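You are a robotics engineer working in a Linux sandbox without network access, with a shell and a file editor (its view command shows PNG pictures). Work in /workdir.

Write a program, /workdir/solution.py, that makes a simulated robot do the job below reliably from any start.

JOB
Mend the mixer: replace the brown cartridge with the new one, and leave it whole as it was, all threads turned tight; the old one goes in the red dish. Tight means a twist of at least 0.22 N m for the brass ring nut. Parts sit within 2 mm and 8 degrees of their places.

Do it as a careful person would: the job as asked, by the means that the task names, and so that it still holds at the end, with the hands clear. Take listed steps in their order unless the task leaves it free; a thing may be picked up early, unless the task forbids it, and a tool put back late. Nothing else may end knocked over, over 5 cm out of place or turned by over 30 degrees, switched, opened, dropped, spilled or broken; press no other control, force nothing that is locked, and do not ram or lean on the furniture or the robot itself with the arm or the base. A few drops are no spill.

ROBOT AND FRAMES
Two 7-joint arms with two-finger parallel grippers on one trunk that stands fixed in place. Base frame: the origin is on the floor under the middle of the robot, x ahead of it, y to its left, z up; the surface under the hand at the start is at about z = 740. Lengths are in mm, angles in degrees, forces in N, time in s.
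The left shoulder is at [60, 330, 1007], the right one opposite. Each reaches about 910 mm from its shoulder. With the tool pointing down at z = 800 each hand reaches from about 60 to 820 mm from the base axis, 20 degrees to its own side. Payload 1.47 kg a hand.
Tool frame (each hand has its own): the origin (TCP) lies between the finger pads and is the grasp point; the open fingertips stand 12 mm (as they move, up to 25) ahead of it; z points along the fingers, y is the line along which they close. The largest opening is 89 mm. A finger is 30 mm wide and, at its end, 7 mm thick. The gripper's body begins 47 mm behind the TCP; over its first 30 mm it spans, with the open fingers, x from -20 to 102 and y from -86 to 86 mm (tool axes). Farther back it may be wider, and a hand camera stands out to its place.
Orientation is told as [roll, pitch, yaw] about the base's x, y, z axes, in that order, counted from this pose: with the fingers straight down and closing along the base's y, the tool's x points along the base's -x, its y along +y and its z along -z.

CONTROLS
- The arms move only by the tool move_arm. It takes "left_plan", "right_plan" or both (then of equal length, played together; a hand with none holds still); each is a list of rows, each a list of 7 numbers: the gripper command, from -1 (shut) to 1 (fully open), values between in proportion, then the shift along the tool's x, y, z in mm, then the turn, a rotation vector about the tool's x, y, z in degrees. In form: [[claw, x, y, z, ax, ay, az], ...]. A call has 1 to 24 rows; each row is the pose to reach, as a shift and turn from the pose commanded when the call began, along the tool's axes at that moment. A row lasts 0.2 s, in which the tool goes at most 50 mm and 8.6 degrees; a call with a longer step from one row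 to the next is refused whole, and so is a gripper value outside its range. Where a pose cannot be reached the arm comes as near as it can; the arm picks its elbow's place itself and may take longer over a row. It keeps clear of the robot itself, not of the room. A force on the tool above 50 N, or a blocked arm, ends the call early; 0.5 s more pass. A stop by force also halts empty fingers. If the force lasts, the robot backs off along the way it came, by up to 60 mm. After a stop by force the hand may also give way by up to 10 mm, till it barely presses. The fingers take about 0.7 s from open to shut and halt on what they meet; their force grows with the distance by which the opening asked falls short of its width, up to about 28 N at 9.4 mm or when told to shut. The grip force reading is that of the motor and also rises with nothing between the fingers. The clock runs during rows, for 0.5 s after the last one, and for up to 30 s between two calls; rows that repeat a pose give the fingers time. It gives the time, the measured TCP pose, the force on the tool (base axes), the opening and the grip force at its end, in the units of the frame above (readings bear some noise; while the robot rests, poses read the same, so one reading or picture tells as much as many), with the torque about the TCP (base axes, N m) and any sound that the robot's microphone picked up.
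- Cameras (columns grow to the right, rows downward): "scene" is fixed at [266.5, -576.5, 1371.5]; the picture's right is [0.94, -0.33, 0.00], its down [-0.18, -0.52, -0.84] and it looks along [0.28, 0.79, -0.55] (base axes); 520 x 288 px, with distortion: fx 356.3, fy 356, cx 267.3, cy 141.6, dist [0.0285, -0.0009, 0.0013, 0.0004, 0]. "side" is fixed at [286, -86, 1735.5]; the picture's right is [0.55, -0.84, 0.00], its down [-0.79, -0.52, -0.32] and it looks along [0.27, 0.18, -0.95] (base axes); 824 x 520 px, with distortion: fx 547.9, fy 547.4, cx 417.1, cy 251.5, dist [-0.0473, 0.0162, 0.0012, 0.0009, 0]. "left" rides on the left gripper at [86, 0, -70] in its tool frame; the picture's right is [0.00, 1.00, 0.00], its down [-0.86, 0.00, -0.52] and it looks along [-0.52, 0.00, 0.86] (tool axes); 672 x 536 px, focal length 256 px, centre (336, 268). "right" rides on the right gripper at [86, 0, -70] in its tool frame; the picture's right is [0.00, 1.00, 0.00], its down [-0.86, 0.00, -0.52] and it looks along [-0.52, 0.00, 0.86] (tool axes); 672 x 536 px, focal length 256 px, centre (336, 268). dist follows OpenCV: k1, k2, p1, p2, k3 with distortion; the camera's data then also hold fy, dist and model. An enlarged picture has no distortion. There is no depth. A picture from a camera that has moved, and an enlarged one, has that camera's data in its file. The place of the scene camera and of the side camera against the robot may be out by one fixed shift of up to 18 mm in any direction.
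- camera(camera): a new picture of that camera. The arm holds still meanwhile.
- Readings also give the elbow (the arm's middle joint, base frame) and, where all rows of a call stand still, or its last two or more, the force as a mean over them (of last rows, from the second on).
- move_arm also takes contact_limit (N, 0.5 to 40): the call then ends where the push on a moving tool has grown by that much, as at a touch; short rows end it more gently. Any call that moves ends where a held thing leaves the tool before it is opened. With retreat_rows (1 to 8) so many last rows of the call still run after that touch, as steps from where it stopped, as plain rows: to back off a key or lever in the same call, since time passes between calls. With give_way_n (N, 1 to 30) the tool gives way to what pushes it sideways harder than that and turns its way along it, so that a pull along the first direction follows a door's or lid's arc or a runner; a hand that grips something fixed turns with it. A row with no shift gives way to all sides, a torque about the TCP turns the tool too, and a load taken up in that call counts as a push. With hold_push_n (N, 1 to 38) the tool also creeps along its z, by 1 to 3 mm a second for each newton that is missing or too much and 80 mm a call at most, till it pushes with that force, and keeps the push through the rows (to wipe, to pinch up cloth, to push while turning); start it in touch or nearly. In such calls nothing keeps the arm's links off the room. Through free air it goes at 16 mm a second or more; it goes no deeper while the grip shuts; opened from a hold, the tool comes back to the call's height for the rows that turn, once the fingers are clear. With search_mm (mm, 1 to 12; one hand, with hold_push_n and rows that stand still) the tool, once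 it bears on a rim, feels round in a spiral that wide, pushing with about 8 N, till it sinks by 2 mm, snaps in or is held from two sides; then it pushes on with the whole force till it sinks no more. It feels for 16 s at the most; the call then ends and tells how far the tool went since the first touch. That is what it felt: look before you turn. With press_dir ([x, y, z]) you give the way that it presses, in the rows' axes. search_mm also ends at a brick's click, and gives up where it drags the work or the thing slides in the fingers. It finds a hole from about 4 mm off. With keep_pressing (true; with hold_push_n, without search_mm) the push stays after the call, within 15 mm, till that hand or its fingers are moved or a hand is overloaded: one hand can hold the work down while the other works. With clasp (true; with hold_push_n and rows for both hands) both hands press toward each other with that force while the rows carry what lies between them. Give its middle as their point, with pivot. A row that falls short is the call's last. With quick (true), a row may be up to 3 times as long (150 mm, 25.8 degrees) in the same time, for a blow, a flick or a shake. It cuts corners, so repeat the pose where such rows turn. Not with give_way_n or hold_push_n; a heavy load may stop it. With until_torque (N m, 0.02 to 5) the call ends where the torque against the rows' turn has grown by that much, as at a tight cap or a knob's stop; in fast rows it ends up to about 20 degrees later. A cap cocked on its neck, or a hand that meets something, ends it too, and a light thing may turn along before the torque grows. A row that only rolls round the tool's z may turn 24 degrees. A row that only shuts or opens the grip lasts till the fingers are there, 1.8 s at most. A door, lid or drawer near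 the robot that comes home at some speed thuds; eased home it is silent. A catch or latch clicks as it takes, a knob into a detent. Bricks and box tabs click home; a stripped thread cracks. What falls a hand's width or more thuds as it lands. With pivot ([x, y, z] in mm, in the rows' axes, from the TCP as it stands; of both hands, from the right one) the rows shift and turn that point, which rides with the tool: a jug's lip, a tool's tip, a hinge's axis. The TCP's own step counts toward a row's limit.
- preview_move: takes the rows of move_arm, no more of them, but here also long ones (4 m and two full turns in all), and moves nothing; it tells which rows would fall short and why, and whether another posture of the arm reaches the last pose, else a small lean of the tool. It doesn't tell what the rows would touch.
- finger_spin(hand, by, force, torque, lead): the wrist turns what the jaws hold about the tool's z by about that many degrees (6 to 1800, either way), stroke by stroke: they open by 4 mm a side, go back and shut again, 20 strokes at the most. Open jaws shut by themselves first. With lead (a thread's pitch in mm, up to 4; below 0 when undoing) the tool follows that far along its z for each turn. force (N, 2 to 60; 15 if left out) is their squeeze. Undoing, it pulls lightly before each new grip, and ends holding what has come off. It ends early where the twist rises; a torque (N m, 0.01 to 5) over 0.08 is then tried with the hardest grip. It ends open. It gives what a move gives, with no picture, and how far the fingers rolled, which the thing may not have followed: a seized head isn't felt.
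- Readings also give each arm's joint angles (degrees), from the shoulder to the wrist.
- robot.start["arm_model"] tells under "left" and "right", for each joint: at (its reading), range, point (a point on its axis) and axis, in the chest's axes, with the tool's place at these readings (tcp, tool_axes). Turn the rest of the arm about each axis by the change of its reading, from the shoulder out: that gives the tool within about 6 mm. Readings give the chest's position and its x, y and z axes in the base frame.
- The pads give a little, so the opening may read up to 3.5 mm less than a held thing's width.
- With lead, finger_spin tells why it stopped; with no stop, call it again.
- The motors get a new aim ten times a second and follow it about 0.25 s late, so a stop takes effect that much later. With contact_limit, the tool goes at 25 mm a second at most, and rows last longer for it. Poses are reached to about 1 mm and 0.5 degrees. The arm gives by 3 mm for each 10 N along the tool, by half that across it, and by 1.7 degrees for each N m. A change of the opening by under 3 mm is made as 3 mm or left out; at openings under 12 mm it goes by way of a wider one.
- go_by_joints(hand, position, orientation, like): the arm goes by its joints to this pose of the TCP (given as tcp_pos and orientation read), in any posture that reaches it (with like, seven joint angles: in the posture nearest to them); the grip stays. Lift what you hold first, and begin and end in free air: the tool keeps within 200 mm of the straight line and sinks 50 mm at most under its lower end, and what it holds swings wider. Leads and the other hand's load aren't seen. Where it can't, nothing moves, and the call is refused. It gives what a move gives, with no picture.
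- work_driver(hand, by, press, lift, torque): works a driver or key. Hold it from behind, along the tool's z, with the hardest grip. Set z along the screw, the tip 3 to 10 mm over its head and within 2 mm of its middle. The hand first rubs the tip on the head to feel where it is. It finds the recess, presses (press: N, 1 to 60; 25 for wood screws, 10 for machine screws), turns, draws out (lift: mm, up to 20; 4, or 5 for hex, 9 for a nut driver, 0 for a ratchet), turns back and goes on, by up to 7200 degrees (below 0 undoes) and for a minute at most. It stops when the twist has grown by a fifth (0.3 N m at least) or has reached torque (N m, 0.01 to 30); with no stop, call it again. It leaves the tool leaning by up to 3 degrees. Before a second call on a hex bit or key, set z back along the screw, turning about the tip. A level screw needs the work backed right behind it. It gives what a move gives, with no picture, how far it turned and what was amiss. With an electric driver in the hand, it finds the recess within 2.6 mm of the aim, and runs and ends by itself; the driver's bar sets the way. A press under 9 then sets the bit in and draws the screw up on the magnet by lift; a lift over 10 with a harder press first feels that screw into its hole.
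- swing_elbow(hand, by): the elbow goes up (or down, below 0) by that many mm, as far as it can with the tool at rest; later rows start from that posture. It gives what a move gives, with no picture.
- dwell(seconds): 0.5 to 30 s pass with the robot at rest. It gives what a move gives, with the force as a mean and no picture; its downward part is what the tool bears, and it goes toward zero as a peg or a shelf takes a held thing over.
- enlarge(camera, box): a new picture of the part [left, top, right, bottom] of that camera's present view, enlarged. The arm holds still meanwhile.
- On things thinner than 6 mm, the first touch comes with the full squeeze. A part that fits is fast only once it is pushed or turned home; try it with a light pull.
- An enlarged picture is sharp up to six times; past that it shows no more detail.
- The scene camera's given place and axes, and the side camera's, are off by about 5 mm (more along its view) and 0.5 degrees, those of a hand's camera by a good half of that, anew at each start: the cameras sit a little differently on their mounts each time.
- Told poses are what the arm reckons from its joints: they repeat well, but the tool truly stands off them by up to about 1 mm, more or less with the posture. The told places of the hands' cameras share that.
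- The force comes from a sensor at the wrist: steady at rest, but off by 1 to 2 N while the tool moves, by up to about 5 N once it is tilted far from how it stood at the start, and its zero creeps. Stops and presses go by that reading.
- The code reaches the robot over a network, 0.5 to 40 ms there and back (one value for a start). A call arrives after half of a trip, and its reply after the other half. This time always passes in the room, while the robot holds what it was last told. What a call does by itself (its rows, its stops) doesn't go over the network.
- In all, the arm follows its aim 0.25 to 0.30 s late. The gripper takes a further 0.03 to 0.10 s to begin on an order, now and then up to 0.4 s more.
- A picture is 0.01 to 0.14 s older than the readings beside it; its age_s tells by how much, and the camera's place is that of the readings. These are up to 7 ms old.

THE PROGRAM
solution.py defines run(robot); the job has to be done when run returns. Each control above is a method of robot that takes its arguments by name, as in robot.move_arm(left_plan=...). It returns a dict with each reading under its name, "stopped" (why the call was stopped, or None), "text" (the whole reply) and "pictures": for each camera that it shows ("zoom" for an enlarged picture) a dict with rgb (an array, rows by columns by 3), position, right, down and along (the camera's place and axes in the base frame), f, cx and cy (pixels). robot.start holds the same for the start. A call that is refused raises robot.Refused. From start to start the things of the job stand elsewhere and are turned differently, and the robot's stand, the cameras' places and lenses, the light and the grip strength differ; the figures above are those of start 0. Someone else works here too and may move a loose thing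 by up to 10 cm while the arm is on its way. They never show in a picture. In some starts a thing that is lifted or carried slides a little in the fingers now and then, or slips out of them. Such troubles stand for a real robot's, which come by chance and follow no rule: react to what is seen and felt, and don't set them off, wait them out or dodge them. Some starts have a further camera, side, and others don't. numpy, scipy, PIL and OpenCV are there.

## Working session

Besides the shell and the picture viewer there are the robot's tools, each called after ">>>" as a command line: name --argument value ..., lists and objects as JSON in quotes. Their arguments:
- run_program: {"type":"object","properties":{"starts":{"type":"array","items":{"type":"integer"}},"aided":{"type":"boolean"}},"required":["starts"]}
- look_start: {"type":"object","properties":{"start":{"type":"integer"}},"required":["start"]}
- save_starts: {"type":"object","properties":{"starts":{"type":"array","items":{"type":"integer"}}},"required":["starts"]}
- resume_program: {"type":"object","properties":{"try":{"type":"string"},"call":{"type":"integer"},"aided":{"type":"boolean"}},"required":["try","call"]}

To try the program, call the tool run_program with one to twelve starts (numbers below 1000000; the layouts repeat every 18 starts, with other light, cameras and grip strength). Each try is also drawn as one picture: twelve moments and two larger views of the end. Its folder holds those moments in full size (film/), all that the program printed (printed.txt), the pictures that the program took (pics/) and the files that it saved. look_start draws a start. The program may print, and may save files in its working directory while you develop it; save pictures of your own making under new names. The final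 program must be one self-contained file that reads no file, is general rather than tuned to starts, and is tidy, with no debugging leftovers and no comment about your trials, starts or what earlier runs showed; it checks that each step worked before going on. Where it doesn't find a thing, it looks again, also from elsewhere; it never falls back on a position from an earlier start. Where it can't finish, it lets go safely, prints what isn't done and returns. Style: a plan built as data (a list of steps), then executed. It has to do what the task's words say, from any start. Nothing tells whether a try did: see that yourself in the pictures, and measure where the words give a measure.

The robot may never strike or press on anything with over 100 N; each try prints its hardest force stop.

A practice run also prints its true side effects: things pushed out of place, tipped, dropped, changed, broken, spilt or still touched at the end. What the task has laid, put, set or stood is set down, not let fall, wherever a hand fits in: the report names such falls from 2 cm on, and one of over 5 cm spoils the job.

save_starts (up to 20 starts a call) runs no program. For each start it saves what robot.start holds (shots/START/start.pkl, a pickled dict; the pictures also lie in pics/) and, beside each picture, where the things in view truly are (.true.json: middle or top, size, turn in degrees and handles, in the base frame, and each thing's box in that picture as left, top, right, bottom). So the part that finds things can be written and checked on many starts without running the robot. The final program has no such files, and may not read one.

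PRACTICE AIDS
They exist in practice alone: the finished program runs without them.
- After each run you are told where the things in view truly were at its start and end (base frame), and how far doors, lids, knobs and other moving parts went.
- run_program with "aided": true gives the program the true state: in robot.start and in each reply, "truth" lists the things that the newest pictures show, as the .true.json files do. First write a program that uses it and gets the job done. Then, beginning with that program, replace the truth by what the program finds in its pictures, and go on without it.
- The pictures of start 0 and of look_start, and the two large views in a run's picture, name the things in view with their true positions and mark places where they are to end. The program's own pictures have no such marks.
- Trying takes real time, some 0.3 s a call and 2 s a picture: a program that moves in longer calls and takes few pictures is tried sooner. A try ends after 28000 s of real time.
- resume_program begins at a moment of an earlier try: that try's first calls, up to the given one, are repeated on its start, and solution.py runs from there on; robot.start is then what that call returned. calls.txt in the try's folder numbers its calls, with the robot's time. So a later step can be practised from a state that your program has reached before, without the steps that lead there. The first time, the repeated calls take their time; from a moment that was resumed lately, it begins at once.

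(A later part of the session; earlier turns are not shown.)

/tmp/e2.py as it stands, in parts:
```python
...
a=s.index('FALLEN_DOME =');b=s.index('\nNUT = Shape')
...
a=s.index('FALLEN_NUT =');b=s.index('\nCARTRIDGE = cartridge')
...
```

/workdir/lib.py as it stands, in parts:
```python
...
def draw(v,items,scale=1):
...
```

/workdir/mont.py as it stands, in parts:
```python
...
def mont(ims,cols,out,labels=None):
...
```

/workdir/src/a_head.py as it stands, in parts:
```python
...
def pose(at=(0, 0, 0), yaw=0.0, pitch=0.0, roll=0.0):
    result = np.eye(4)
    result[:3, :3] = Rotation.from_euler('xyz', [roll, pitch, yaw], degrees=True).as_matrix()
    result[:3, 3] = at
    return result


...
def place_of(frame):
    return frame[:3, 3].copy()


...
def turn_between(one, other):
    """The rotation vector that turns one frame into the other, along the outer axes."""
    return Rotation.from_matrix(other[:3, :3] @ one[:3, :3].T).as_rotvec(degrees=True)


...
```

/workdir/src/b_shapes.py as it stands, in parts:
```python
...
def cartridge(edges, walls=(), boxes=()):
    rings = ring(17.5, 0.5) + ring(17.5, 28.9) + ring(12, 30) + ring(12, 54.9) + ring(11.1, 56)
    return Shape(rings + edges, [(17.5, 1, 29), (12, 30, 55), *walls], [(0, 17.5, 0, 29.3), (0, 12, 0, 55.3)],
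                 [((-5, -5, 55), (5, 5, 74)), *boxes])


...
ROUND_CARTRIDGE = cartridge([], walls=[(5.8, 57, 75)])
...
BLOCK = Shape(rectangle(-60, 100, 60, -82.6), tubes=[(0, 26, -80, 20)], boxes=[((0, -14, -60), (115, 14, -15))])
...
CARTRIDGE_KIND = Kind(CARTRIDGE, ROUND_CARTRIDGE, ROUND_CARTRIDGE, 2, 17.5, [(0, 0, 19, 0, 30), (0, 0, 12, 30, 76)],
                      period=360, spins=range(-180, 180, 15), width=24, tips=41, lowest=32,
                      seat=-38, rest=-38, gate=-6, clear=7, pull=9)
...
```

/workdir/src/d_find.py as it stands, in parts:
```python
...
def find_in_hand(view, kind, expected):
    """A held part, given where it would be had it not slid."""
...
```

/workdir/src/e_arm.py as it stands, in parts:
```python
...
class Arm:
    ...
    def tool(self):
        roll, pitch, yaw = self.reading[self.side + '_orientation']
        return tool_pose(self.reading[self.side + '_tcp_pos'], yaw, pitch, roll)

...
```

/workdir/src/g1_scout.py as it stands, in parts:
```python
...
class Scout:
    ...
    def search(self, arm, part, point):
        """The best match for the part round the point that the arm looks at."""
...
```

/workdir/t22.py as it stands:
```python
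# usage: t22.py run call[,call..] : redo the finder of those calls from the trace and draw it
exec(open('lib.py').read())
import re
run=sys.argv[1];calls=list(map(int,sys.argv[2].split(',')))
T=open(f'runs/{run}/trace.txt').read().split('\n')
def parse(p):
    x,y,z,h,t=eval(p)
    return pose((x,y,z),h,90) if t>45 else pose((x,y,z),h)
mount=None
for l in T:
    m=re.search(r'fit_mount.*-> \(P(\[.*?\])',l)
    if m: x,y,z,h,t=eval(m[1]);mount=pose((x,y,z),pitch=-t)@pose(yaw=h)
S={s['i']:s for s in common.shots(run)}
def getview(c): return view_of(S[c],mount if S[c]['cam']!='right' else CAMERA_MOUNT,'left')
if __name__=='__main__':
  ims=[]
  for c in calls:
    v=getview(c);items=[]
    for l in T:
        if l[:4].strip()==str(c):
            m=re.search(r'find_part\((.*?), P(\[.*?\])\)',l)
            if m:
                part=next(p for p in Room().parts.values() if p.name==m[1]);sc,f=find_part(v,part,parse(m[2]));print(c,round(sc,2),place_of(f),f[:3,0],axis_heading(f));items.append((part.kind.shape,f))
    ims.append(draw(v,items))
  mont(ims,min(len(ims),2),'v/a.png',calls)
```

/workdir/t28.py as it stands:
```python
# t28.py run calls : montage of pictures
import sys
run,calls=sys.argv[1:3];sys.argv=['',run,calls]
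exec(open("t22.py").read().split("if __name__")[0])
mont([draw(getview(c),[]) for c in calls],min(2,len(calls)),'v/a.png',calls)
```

```bash
cd /workdir; awk '/stand the new cartridge ready/{f=1} /pull off the lever/{f=0} f' runs/018_start35/trace.txt | cut -c1-230 | sed -n 38,110p; python t28.py 018_start35 53,56,59
```

```text
  43   78.1   put(left)
  45   85.5     travel(left, T[615.7, 285.9, 826.3, -121.9, 17.5, -6.1]) -> None at T[616.8, 286.4, 825.2, -121.9, 17.2, -6.0] w 34.8 F [1.5, 0.0, -1.3] tw 0.08 
  46   85.5     find_in_hand(P[610.4, 280.7, 800.4, 59.9, 90.3]) -> (0.65, P[610.4, 280.7, 800.2, 59.9, 90.2])
  46   85.5     look_in_hand(left) -> True hold P[-25.0, -2.7, 8.0, 5.9, 72.5]
  48   90.6     touch(left, T[615.7, 285.9, 780.5, -121.8, 17.4, -6.1], 3, 2.50) -> True at T[617.3, 286.6, 789.8, -121.9, 17.3, -6.0] w 34.8 F [1.2, 0.1, -0.4] tw 0.09 
  48   90.6     lower(left, T[615.7, 285.9, 791.5, -121.8, 17.4, -6.1], 4) -> -1.72 at T[617.3, 286.6, 789.8, -121.9, 17.3, -6.0] w 34.8 F [1.2, 0.1, -0.4] tw 0.09 
  48   90.6     release(left, P[609.3, 280.3, 766.5, 60.0, 90.0])
  49   91.8       grip(left, 57.00) -> None at T[617.2, 286.6, 789.8, -121.9, 17.3, -6.0] w 56.7 F [1.4, 0.1, -0.7] tw 0.08 
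  51   92.9     find_part(new cartridge, P[609.3, 280.3, 766.5, 60.0, 90.0]) -> (0.60, P[611.7, 282.0, 766.4, 59.9, 90.0])
  51   92.9   = put -> True
  51   92.9   locate(new cartridge)
  51   92.9   locate(new cartridge)
  51   92.9   choose(new cartridge, list1) -> None
  51   92.9   parking(new cartridge) -> list288
  51   92.9   choose(new cartridge, list288) -> Move(119 left hold T[-23.5, 2.5, 38.6, 174.0, 45.0, -0.0] -> P[728.3, 288.1, 749.0, -60.0, 0.0]) cpu 5.0
  51   92.9   pick(new cartridge, Move(119 left hold T[-23.5, 2.5, 38.6, 174.0, 45.0, -0.0] -> P[728.3, 288.1, 749.0, -60.0, 0.0]))
  52  101.6     travel(left, T[628.9, 316.7, 837.9, -126.1, -44.7, 8.5], 57.00) -> None at T[629.0, 317.1, 838.1, -125.9, -44.9, 8.1] w 56.7 F [-1.2, 1.2, 1.3] tw 0.20 
  53  101.6     find_part(new cartridge, P[611.7, 282.0, 766.4, 59.9, 90.0]) -> (0.73, P[610.8, 280.9, 766.4, 60.3, 89.9])
  54  102.6     settle(left, T[627.8, 315.7, 837.9, -125.7, -44.6, 8.4], 1.20) -> None at T[627.8, 315.5, 837.8, -125.9, -44.6, 8.7] w 56.7 F [-1.2, 0.9, 1.2] tw 0.18 
  55  105.1     touch(left, T[627.8, 315.7, 789.9, -125.7, -44.6, 8.4], 5, 5) -> False at T[627.6, 315.1, 788.9, -125.8, -44.7, 8.7] w 56.7 F [-1.2, 1.1, 1.1] tw 0.19 
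  56  105.1     find_part(new cartridge, P[610.8, 280.9, 766.4, 60.3, 89.9]) -> (0.38, P[610.2, 280.5, 766.5, 59.0, 90.0])
  57  106.3   = pick -> False
  57  106.3   locate(new cartridge)
  59  116.0     travel(left, T[610.8, 280.9, 959.0, 24.9, 0.0, 0.0], 89.00) -> None at T[610.5, 280.3, 958.3, 24.9, -0.2, 0.1] w 88.9 F [0.4, 0.1, -0.2] tw 0.01 
  60  116.0     candidates(new cartridge, 0, [610.8, 280.9, 769.0]) -> list1
  61  116.0     find_part(new cartridge, P[610.8, 284.9, 749.0, 179.9, 0.0]) -> (0.22, P[609.6, 281.4, 749.0, 57.5, 0.0])
  61  116.0     candidates(new cartridge, 1, [610.8, 280.9, 769.0]) -> list5
  62  116.0     find_part(new cartridge, P[609.8, 280.0, 766.5, 60.0, 90.0]) -> (0.65, P[610.2, 281.1, 766.5, 59.9, 90.0])
  63  116.0     find_part(new cartridge, P[625.8, 305.8, 766.5, -120.0, 90.0]) -> (0.34, P[625.4, 307.3, 766.5, -120.0, 90.0])
  64  116.0     find_part(new cartridge, P[594.0, 266.0, 766.5, 45.0, 90.0]) -> (0.22, P[594.4, 264.9, 766.5, 48.1, 90.0])
  65  116.0     find_part(new cartridge, P[710.1, 120.8, 766.5, -15.0, 90.0]) -> (0.21, P[705.5, 126.7, 766.5, -26.3, 90.0])
  66  116.0     find_part(new cartridge, P[658.1, 92.8, 792.5, -15.0, 90.0]) -> (0.24, P[651.8, 94.2, 792.5, -6.3, 90.0])
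  67  121.5     travel(left, T[680.2, 281.1, 959.0, 25.5, 0.0, 0.0], 89.00) -> None at T[679.5, 280.7, 958.4, 25.5, -0.2, 0.1] w 88.9 F [0.3, 0.3, 0.1] tw 0.01 
  68  121.5     find_part(new cartridge, P[610.2, 281.1, 766.5, 59.9, 90.0]) -> (0.65, P[611.2, 281.6, 766.4, 60.2, 90.0])
  69  125.3     travel(left, T[680.2, 281.1, 959.0, 115.5, 0.0, 0.0], 89.00) -> None at T[679.9, 281.0, 958.8, 115.5, 0.0, -0.1] w 88.9 F [0.3, 0.2, -0.2] tw 0.00 
  70  125.3     find_part(new cartridge, P[610.2, 281.1, 766.5, 59.9, 90.0]) -> (0.50, P[611.8, 280.7, 766.4, 59.9, 90.0])
  71  129.3     travel(left, T[610.2, 281.1, 959.0, 24.9, 0.0, 0.0], 89.00) -> None at T[609.2, 280.9, 958.3, 24.8, -0.2, -0.2] w 88.9 F [0.2, 0.0, -0.2] tw 0.01 
  72  129.3     find_part(new cartridge, P[610.2, 281.1, 766.5, 59.9, 90.0]) -> (0.65, P[610.2, 281.1, 766.4, 60.0, 90.0])
  72  129.3   locate(new cartridge)
  72  129.3   choose(new cartridge, list1) -> None
  72  129.3   parking(new cartridge) -> list288
  72  129.3   choose(new cartridge, list288) -> Move(118 left hold T[-12.7, -0.0, 32.4, 0.0, -36.0, -0.0] -> P[578.3, 313.3, 749.0, 180.0, 0.0]) cpu 4.7
  72  129.3   pick(new cartridge, Move(118 left hold T[-12.7, -0.0, 32.4, 0.0, -36.0, -0.0] -> P[578.3, 313.3, 749.0, 180.0, 0.0]))
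  73  138.6     travel(left, T[626.4, 309.2, 827.1, 60.0, 54.0, -0.0], 57.00) -> None at T[626.0, 309.1, 825.9, 59.4, 53.9, -0.5] w 56.7 F [-1.2, 1.4, 1.0] tw 0.23 
  74  138.6     find_part(new cartridge, P[610.2, 281.1, 766.4, 60.0, 90.0]) -> (0.59, P[610.6, 280.9, 766.2, 60.2, 90.0])
  75  139.6     settle(left, T[626.7, 309.0, 826.9, 60.2, 54.0, -0.0], 1.20) -> None at T[627.4, 309.2, 827.4, 60.5, 54.0, 0.2] w 56.7 F [-1.2, 1.4, 1.2] tw 0.24 
  76  142.2     touch(left, T[626.7, 309.0, 778.9, 60.2, 54.0, -0.0], 5, 5) -> False at T[626.9, 308.6, 779.3, 60.5, 54.1, 0.3] w 56.7 F [-1.2, 1.6, 1.4] tw 0.25 
  77  142.2     find_part(new cartridge, P[610.6, 280.9, 766.2, 60.2, 90.0]) -> (0.56, P[611.2, 281.0, 766.0, 60.2, 90.0])
  78  143.1     settle(left, T[627.3, 309.2, 778.6, 60.2, 54.0, 0.0]) -> None at T[627.2, 309.6, 778.3, 60.5, 54.0, 0.3] w 56.7 F [-1.1, 1.4, 1.5] tw 0.22 
  79  144.4     grip(left, 0) -> None at T[627.7, 309.7, 779.6, 60.3, 54.0, -0.0] w 34.3 F [-0.7, 1.1, 3.5] tw 0.23 
  79  144.4     lift(left, new cartridge, 35.00)
  80  146.8       touch(left, T[627.3, 309.2, 813.6, 60.2, 54.0, 0.0], 9, 4) -> False at T[627.5, 309.5, 814.0, 60.3, 53.9, 0.1] w 34.3 F [-1.2, 1.6, 0.6] tw 0.24 
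  81  146.8       find_in_hand(P[611.0, 280.9, 800.3, 60.1, 89.9]) -> (0.57, P[611.5, 280.7, 800.0, 60.6, 91.6])
  81  146.8       look_in_hand(left) -> True hold T[-14.9, 0.1, 32.6, 0.1, -37.7, 0.5]
  81  146.8     = lift -> True
  81  146.8   = pick -> True
  81  146.8   put(left)
  83  154.2     travel(left, T[592.4, 293.3, 816.6, -159.9, -37.7, 0.5]) -> None at T[592.9, 293.6, 817.1, -159.7, -37.4, 0.4] w 34.3 F [0.4, 1.8, -1.1] tw 0.18 
  84  154.2     find_in_hand(P[579.0, 288.7, 784.5, -159.9, 0.3]) -> (0.69, P[582.6, 290.4, 784.0, -160.2, 6.1])
  84  154.2     look_in_hand(left) -> True hold T[-14.2, 0.2, 31.8, 0.0, -43.5, 1.0]
  84  154.2   !! put: Trouble('the new cartridge cannot be set down where it should go')
  84  154.2   put(left)
  84  154.2     parking(new cartridge) -> list288
  85  156.8     travel(left, T[588.6, 291.5, 819.1, -159.7, -37.4, 0.4]) -> None at T[589.1, 292.1, 819.4, -159.7, -37.5, 0.4] w 34.3 F [0.3, 1.8, -1.2] tw 0.17 
  86  156.8     find_in_hand(P[578.8, 288.8, 786.3, -160.2, 6.0]) -> (0.68, P[580.1, 289.5, 786.2, -160.4, 7.2])
  86  156.8     look_in_hand(left) -> True hold T[-13.4, 0.2, 31.8, 0.0, -44.6, 1.3]
  86  156.8     parking(new cartridge) -> list288
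  88  162.3     touch(left, T[587.4, 290.9, 773.6, -159.7, -37.5, 0.4], 3, 2.50) -> True at T[587.9, 290.8, 781.9, -159.7, -37.5, 0.4] w 34.3 F [0.3, 1.9, -0.2] tw 0.16 
  88  162.3     lower(left, T[587.4, 290.9, 784.6, -159.7, -37.5, 0.4], 4) -> -2.70 at T[587.9, 290.8, 781.9, -159.7, -37.5, 0.4] w 34.3 F [0.3, 1.9, -0.2] tw 0.16 
  88  162.3     release(left, P[578.3, 288.3, 751.3, -160.4, 7.2])
  89  163.6       grip(left, 57.00) -> None at T[587.9, 290.8, 782.0, -159.7, -37.5, 0.4] w 57.2 F [0.3, 1.7, -0.4] tw 0.16 
  91  164.7     find_part(new cartridge, P[578.3, 288.3, 751.3, -160.4, 7.2]) -> (0.46, P[575.2, 285.9, 750.5, 9.7, 0.0])
  91  164.7   = put -> FalseTraceback (most recent call last):
  File "/workdir/t28.py", line 5, in <module>
    mont([draw(getview(c),[]) for c in calls],min(2,len(calls)),'v/a.png',calls)
               ~~~~~~~^^^
  File "<string>", line 14, in getview
KeyError: 59
```

```bash
cd /workdir; cat t28.py; cat t30.py; grep -c "cannot be set down" runs/01[2468]*/printed.txt | grep -v ":0"; grep -h "find_in_hand" runs/016_start35/trace.txt runs/016_start40/trace.txt runs/014_start26/trace.txt runs/018_start4/trace.txt runs/018_start8/trace.txt | awk '$1<90' | cut -c1-150
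```

```text
# t28.py run calls : montage of pictures
import sys
run,calls=sys.argv[1:3];sys.argv=['',run,calls]
exec(open("t22.py").read().split("if __name__")[0])
mont([draw(getview(c),[]) for c in calls],min(2,len(calls)),'v/a.png',calls)
# t30.py run calls [nodraw]: redo find_part for any attitude and draw
import sys
run,calls=sys.argv[1:3];flag=sys.argv[3:];sys.argv=['',run,calls]
exec(open("t22.py").read().split("if __name__")[0])
def parse(p):
    x,y,z,h,t=eval(p)
    return pose((x,y,z),h+180,180) if t>135 else pose((x,y,z),h,90) if t>45 else pose((x,y,z),h)
def items_at(c):
    for l in T:
        if l[:4].strip()==str(c):
            m=re.search(r'find_part\((.*?), P(\[.*?\])\)',l)
            if m: yield next(p for p in Room().parts.values() if p.name==m[1]),parse(m[2])
if __name__=='__main__':
  ims=[]
  for c in calls:
    v=getview(c);items=[]
    for part,g in items_at(c):
        sc,f=find_part(v,part,g);print(c,round(sc,2),place_of(f),axis_heading(f));items.append((part.kind.seen_as(f).shape,f))
    ims.append(draw(v,[] if flag else items))
  mont(ims,min(len(ims),3 if len(ims)>4 else 2),'v/a.png',calls)
runs/016_start35/printed.txt:1
runs/018_start17/printed.txt:1
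runs/018_start35/printed.txt:1
  34   69.2       find_in_hand(P[770.4, 50.4, 791.8, -18.8, 90.1]) -> (0.66, P[770.4, 50.6, 790.7, -18.9, 89.4])
  37   76.9     find_in_hand(P[611.0, 282.8, 799.8, 61.5, 90.0]) -> (0.59, P[611.1, 283.0, 799.8, 61.6, 92.3])
  51  106.8       find_in_hand(P[611.3, 281.7, 800.5, 61.7, 90.2]) -> (0.57, P[611.5, 281.5, 801.4, 62.0, 92.0])
  54  114.2     find_in_hand(P[578.4, 288.5, 783.7, -160.1, 0.1]) -> (0.65, P[580.3, 289.6, 783.5, -160.5, 4.3])
  56  116.6     find_in_hand(P[577.8, 288.7, 785.2, -160.5, 4.3]) -> (0.68, P[578.8, 289.2, 785.0, -160.8, 5.4])
  77  148.8       find_in_hand(P[677.0, 140.2, 909.0, 179.8, 0.0]) -> (0.75, P[677.4, 140.3, 909.3, 179.1, 0.3])
  79  153.6     find_in_hand(P[727.0, 338.6, 784.4, -179.7, 0.2]) -> (0.78, P[727.2, 338.7, 784.3, 179.8, 0.4])
  35   71.7       find_in_hand(P[784.2, 2.4, 792.3, -1.2, 90.1]) -> (0.65, P[784.2, 2.7, 792.2, -1.1, 90.3])
  38   80.0     find_in_hand(P[713.4, 278.4, 800.6, 98.7, 90.2]) -> (0.62, P[713.4, 278.4, 800.6, 98.7, 90.1])
  51  107.0       find_in_hand(P[714.4, 277.8, 800.9, 99.1, 90.0]) -> (0.62, P[714.6, 278.0, 802.4, 99.7, 92.9])
  54  116.2     find_in_hand(P[608.0, 12.6, 784.1, 40.2, 0.1]) -> (0.53, P[609.4, 14.3, 783.9, 40.3, 3.0])
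  67  138.5       find_in_hand(P[676.9, 139.8, 908.8, -180.0, 0.0]) -> (0.77, P[677.3, 139.8, 908.9, -179.9, 1.1])
  69  143.4     find_in_hand(P[684.0, 312.4, 783.3, 179.8, 0.1]) -> (0.78, P[683.5, 312.2, 783.6, 178.8, 0.4])
  82  165.6       find_in_hand(P[676.4, 139.4, 909.0, 179.7, 0.0]) -> (0.70, P[677.0, 139.7, 909.5, 179.7, 0.2])
  84  170.2     find_in_hand(P[581.5, -87.4, 783.7, 179.8, 0.1]) -> (0.79, P[581.8, -87.2, 783.4, 179.8, 0.5])
  32   60.5       find_in_hand(P[644.0, -19.5, 792.5, 4.6, 90.2]) -> (0.79, P[644.2, -19.5, 792.4, 4.5, 90.4])
  34   67.0     find_in_hand(P[538.8, 336.9, 799.9, 64.2, 90.2]) -> (0.75, P[538.8, 336.8, 799.9, 64.2, 90.2])
  47   87.8       find_in_hand(P[539.4, 334.9, 801.1, 64.3, 90.1]) -> (0.72, P[539.4, 335.0, 800.8, 64.1, 89.3])
  50   95.5     find_in_hand(P[528.2, 341.6, 783.4, 140.1, 0.2]) -> (0.74, P[527.6, 341.7, 783.3, 127.7, 0.4])
  66  122.2       find_in_hand(P[527.0, 190.3, 909.4, 179.7, 0.1]) -> (0.73, P[526.4, 190.4, 910.2, 179.7, 0.5])
  68  126.8     find_in_hand(P[426.4, 367.1, 783.5, -164.9, 0.1]) -> (0.77, P[426.9, 367.4, 783.3, -165.2, 0.5])
  82  148.8       find_in_hand(P[528.0, 189.6, 909.0, 179.9, 0.0]) -> (0.75, P[527.2, 189.6, 909.5, 179.9, 0.4])
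  85  157.8     find_in_hand(P[579.3, 442.3, 784.5, -0.1, 0.3]) -> (0.76, P[579.5, 442.3, 784.7, -0.1, 0.5])
  36   68.5       find_in_hand(P[783.9, 1.2, 791.9, -1.1, 90.1]) -> (0.60, P[782.9, 2.1, 795.0, -1.9, 94.9])
  39   77.4     find_in_hand(P[590.3, 277.0, 801.7, 100.1, 90.1]) -> (0.59, P[590.6, 277.7, 798.6, 100.9, 86.8])
  53  105.3       find_in_hand(P[590.7, 276.0, 801.0, 99.6, 90.0]) -> (0.65, P[590.4, 275.4, 799.7, 99.4, 90.4])
  56  112.4     find_in_hand(P[583.3, -11.3, 785.5, 19.9, 0.3]) -> (0.52, P[583.8, -11.0, 785.4, 19.9, 0.3])
  71  135.8       find_in_hand(P[675.5, 139.0, 909.2, 179.9, 0.0]) -> (0.74, P[675.8, 139.1, 909.0, 179.2, 0.3])
  73  141.1     find_in_hand(P[684.8, 313.4, 783.1, 179.9, 0.2]) -> (0.76, P[684.9, 313.5, 783.0, 179.6, 0.5])
  87  166.3       find_in_hand(P[676.6, 138.5, 909.8, 179.7, 0.1]) -> (0.75, P[676.4, 138.4, 909.5, 179.7, 0.3])
  89  171.2     find_in_hand(P[583.8, 388.4, 783.2, -179.9, 0.2]) -> (0.75, P[583.7, 388.4, 783.3, -179.9, 0.3])
  32   61.9       find_in_hand(P[644.2, -19.0, 791.2, 4.7, 90.1]) -> (0.78, P[645.1, -18.8, 791.3, 4.7, 90.5])
  34   67.3     find_in_hand(P[555.0, 332.2, 800.4, 59.9, 89.9]) -> (0.74, P[555.1, 332.4, 800.2, 59.9, 89.9])
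  46   88.2       find_in_hand(P[554.9, 330.4, 801.3, 59.5, 90.0]) -> (0.56, P[554.9, 330.4, 800.7, 59.8, 88.7])
  49   95.2     find_in_hand(P[524.1, 338.9, 783.8, 179.9, 0.4]) -> (0.62, P[523.6, 339.0, 783.8, 179.6, 0.3])
  64  121.7       find_in_hand(P[527.3, 189.1, 909.4, 179.9, 0.2]) -> (0.77, P[527.7, 189.4, 908.7, 180.0, 1.0])
  66  126.8     find_in_hand(P[423.4, 338.0, 783.2, -179.8, 0.3]) -> (0.80, P[423.5, 337.9, 783.2, 179.6, 0.3])
  79  150.3       find_in_hand(P[526.5, 190.2, 908.8, 180.0, 0.0]) -> (0.77, P[526.7, 190.2, 908.8, 180.0, 0.1])
  81  154.2     find_in_hand(P[576.8, 65.2, 783.3, 180.0, 0.1]) -> (0.76, P[576.8, 65.2, 783.3, 180.0, 0.1])
```

```bash
cd /workdir; cat t22.py; cat > t34.py <<'E'
# t34.py run calls: in-hand looks of the cartridge with several models
import sys
run,calls=sys.argv[1:3];sys.argv=['',run,calls]
exec(open("t22.py").read().split("if __name__")[0])
import pickle
ims=[]
BARE=cartridge([])
for c in calls:
    v=getview(c)
    l=next(l for l in T if l[:4].strip()==str(c) and 'find_in_hand' in l)
    x,y,z,h,t=eval(re.search(r'find_in_hand\(P(\[.*?\])\)',l)[1])
    e=pose((x,y,z),h,90) if t>45 else pose((x,y,z),h)
    out=[]
    for name,k in (('round',replace(CARTRIDGE_KIND,shape=ROUND_CARTRIDGE,period=0)),('bare',replace(CARTRIDGE_KIND,shape=BARE,period=0))):
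        s,f=find_in_hand(v,k,e);out.append('%s %.2f %s turn %s'%(name,s,place_of(f)-place_of(e),v.tool[:3,:3].T@turn_between(e,f)))
        ims.append(draw(v,[(k.shape,f)]))
    print(c,*out,sep='\n   ')
mont(ims,4 if len(ims)>4 else 2,'v/a.png',[c for c in calls for _ in (0,1)])
E
python t34.py 018_start35 81,84
```

```text
# usage: t22.py run call[,call..] : redo the finder of those calls from the trace and draw it
exec(open('lib.py').read())
import re
run=sys.argv[1];calls=list(map(int,sys.argv[2].split(',')))
T=open(f'runs/{run}/trace.txt').read().split('\n')
def parse(p):
    x,y,z,h,t=eval(p)
    return pose((x,y,z),h,90) if t>45 else pose((x,y,z),h)
mount=None
for l in T:
    m=re.search(r'fit_mount.*-> \(P(\[.*?\])',l)
    if m: x,y,z,h,t=eval(m[1]);mount=pose((x,y,z),pitch=-t)@pose(yaw=h)
S={s['i']:s for s in common.shots(run)}
def getview(c): return view_of(S[c],mount if S[c]['cam']!='right' else CAMERA_MOUNT,'left')
if __name__=='__main__':
  ims=[]
  for c in calls:
    v=getview(c);items=[]
    for l in T:
        if l[:4].strip()==str(c):
            m=re.search(r'find_part\((.*?), P(\[.*?\])\)',l)
            if m:
                part=next(p for p in Room().parts.values() if p.name==m[1]);sc,f=find_part(v,part,parse(m[2]));print(c,round(sc,2),place_of(f),f[:3,0],axis_heading(f));items.append((part.kind.shape,f))
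    ims.append(draw(v,items))
  mont(ims,min(len(ims),2),'v/a.png',calls)
81
   round 0.56 [ 0.74 -0.5  -0.24] turn [ 0.72  1.61 -0.  ]
   bare 0.55 [ 0.74 -0.49 -0.27] turn [ 0.72  1.71 -0.  ]
84
   round 0.69 [ 3.14  1.77 -0.54] turn [0.52 5.81 0.04]
   bare 0.69 [ 4.02  2.24 -0.67] turn [0.73 6.68 0.08]
```

View /workdir/v/a.png

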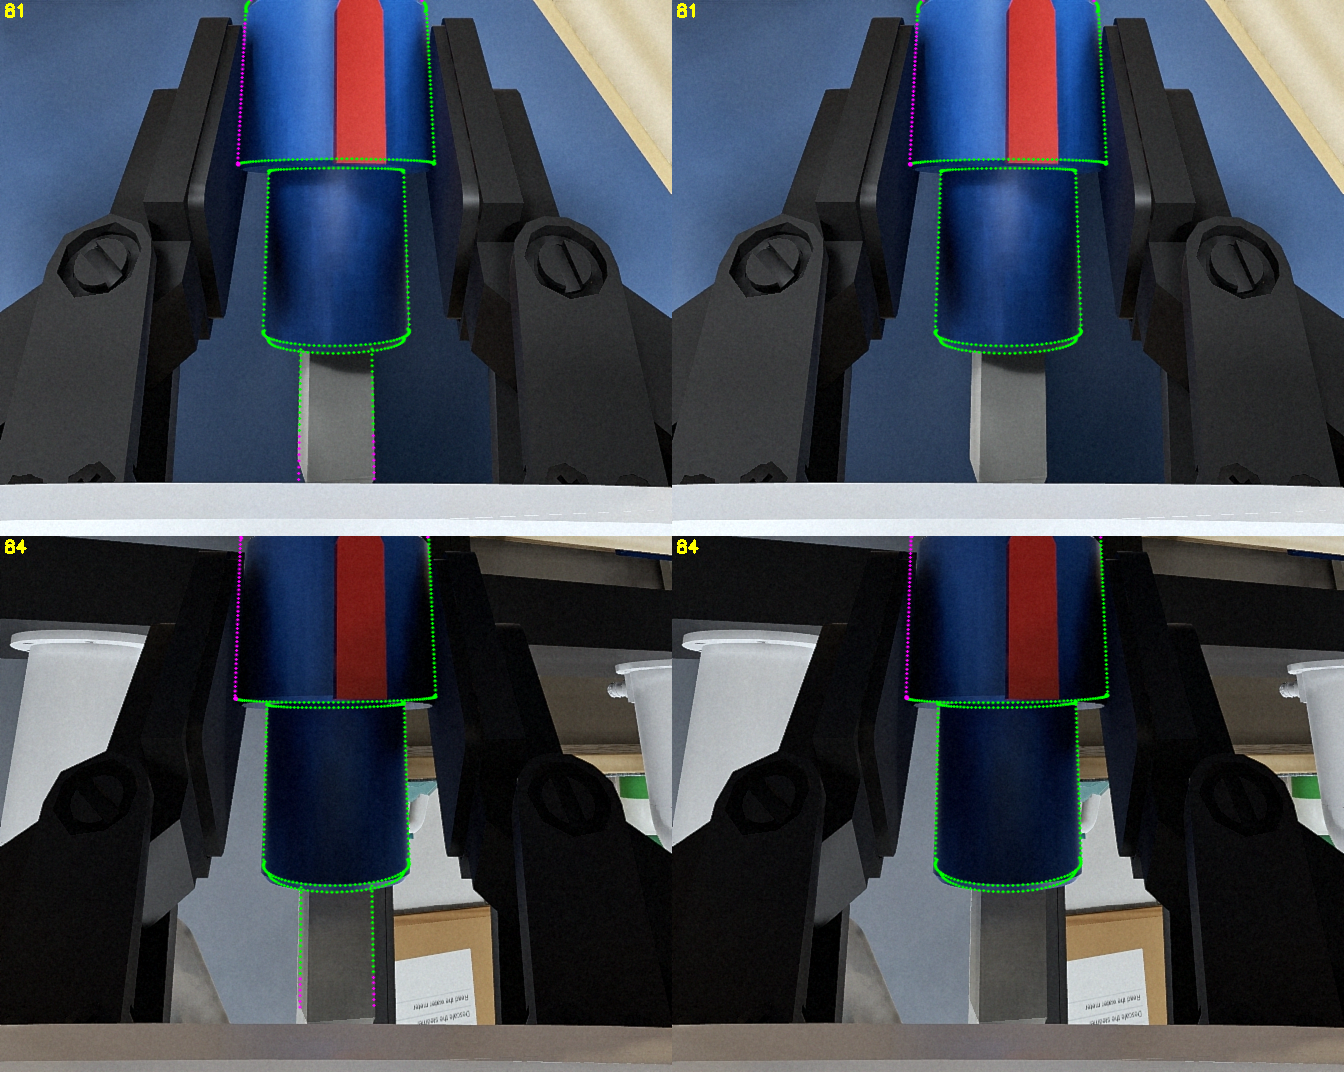

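```bash
cd /workdir; python t30.py 018_start35 53,56,70,91
```

```text
53 0.73 [610.5  281.27 766.29] 60.165226610052144
56 0.45 [610.44 280.14 766.54] 60.27052924478528
70 0.5 [612.72 280.72 766.47] 59.91333666546837
91 0.45 [575.28 286.32 750.56] 10.741766928748845
```

View /workdir/v/a.png

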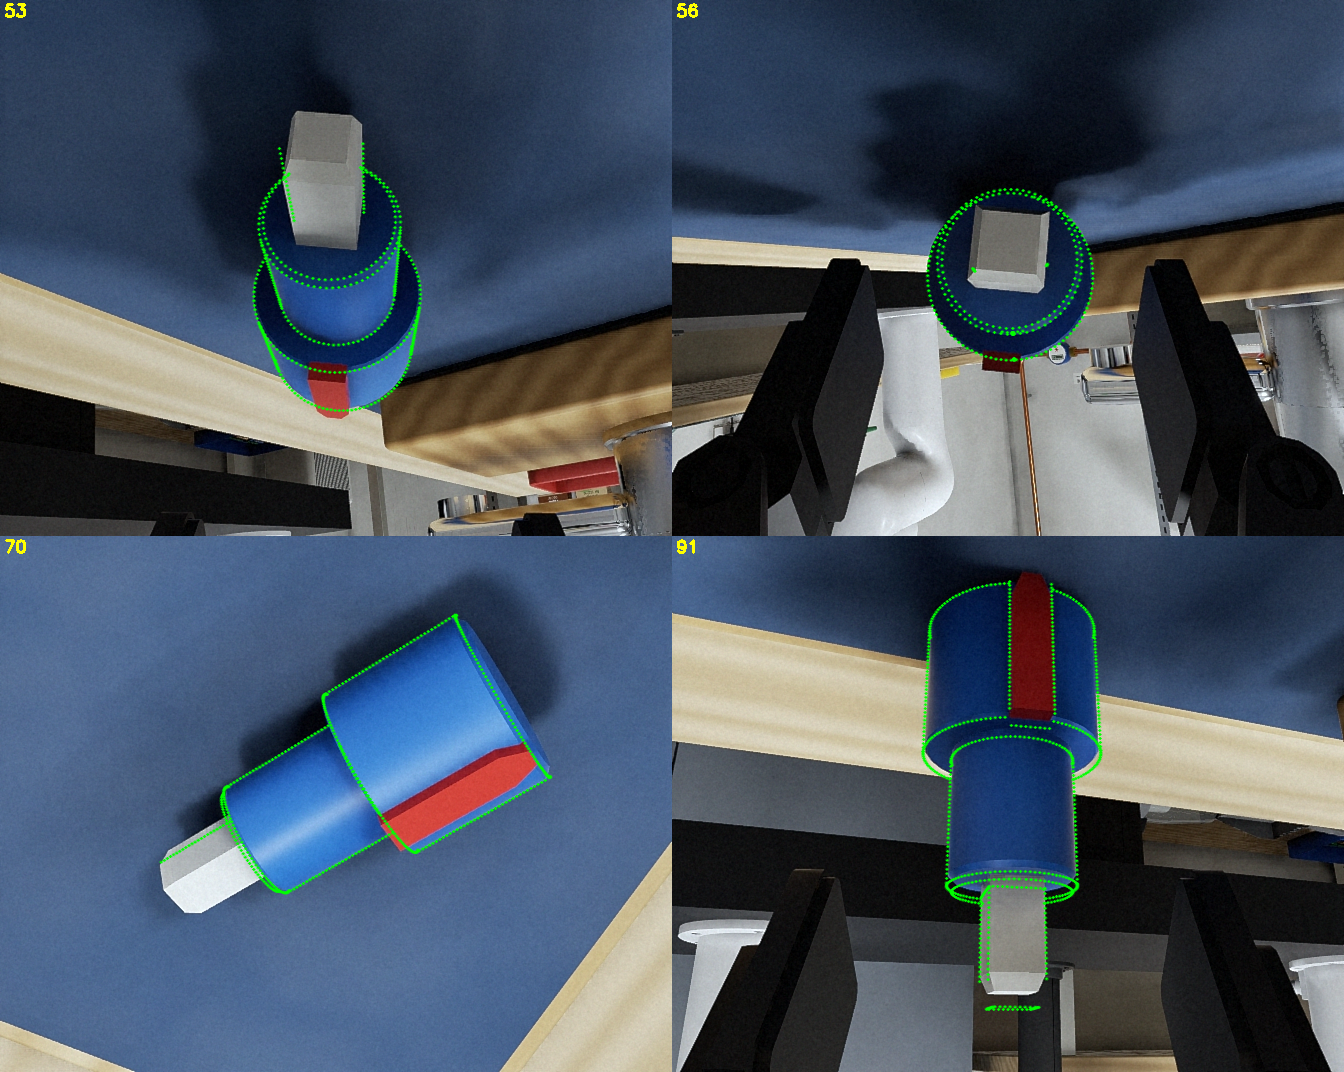

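```bash
cd /workdir; python - <<'E'
import re,glob,math
for r in sorted(glob.glob('runs/01[24568]*')):
    T=open(r+'/trace.txt').read().split('\n');tap=None;pend=None
    for l in T:
        m=re.search(r'find_flat\(BLOCK.*-> \((.*?), P(\[.*?\])',l)
        if m and float(m[1])>.65: tap=eval(m[2])
        m=re.search(r'find_part\((.*?), P(\[.*?\])\) -> \((.*?), P(\[.*?\])',l)
        if m:
            if float(m[3])<.25 and not pend and prev and 'travel' in prev: pend=(m[1],eval(m[2]))
            elif pend and m[1]==pend[0] and float(m[3])>.6:
                a,b=pend[1],eval(m[4]);pend=None
                print(r[5:],m[1],'from',[round(a[0]-tap[0]),round(a[1]-tap[1]),a[2],a[3]],'to',[round(b[0]-tap[0]),round(b[1]-tap[1]),b[2],b[3]],'d',round(math.dist(a[:2],b[:2])))
        prev=l
E
```

```text
012_start17 dome from [54, 250, 749.0, -0.0] to [-9, 227, 749.0, 179.6] d 67
015_start22 new cartridge from [105, -137, 757.3, -1.5] to [105, -137, 757.2, -1.6] d 1
015_start22 new cartridge from [105, -137, 757.2, -1.6] to [105, -137, 757.3, -1.4] d 0
015_start22 new cartridge from [105, -137, 757.3, -1.4] to [105, -137, 757.2, -1.5] d 0
015_start22 new cartridge from [105, -137, 757.2, -1.5] to [106, -137, 757.3, -1.6] d 1
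016_start23 ring nut from [-46, 252, 748.6, -59.2] to [-88, 208, 748.9, 180.0] d 61
016_start25 lever from [50, 179, 749.1, -179.4] to [-2, 105, 749.1, -178.5] d 90
016_start30 dome from [26, 124, 749.0, -180.0] to [-27, 174, 749.1, 179.4] d 73
016_start34 dome from [-98, 250, 749.0, 180.0] to [-69, 219, 749.1, 179.3] d 42
016_start40 dome from [-97, -227, 749.1, 180.0] to [-81, -164, 749.1, 179.8] d 65
018_start17 lever from [53, 174, 749.1, -179.5] to [55, 95, 749.1, -164.7] d 80
018_start4 ring nut from [59, 253, 748.6, -58.7] to [-38, 232, 748.9, -174.1] d 99
```

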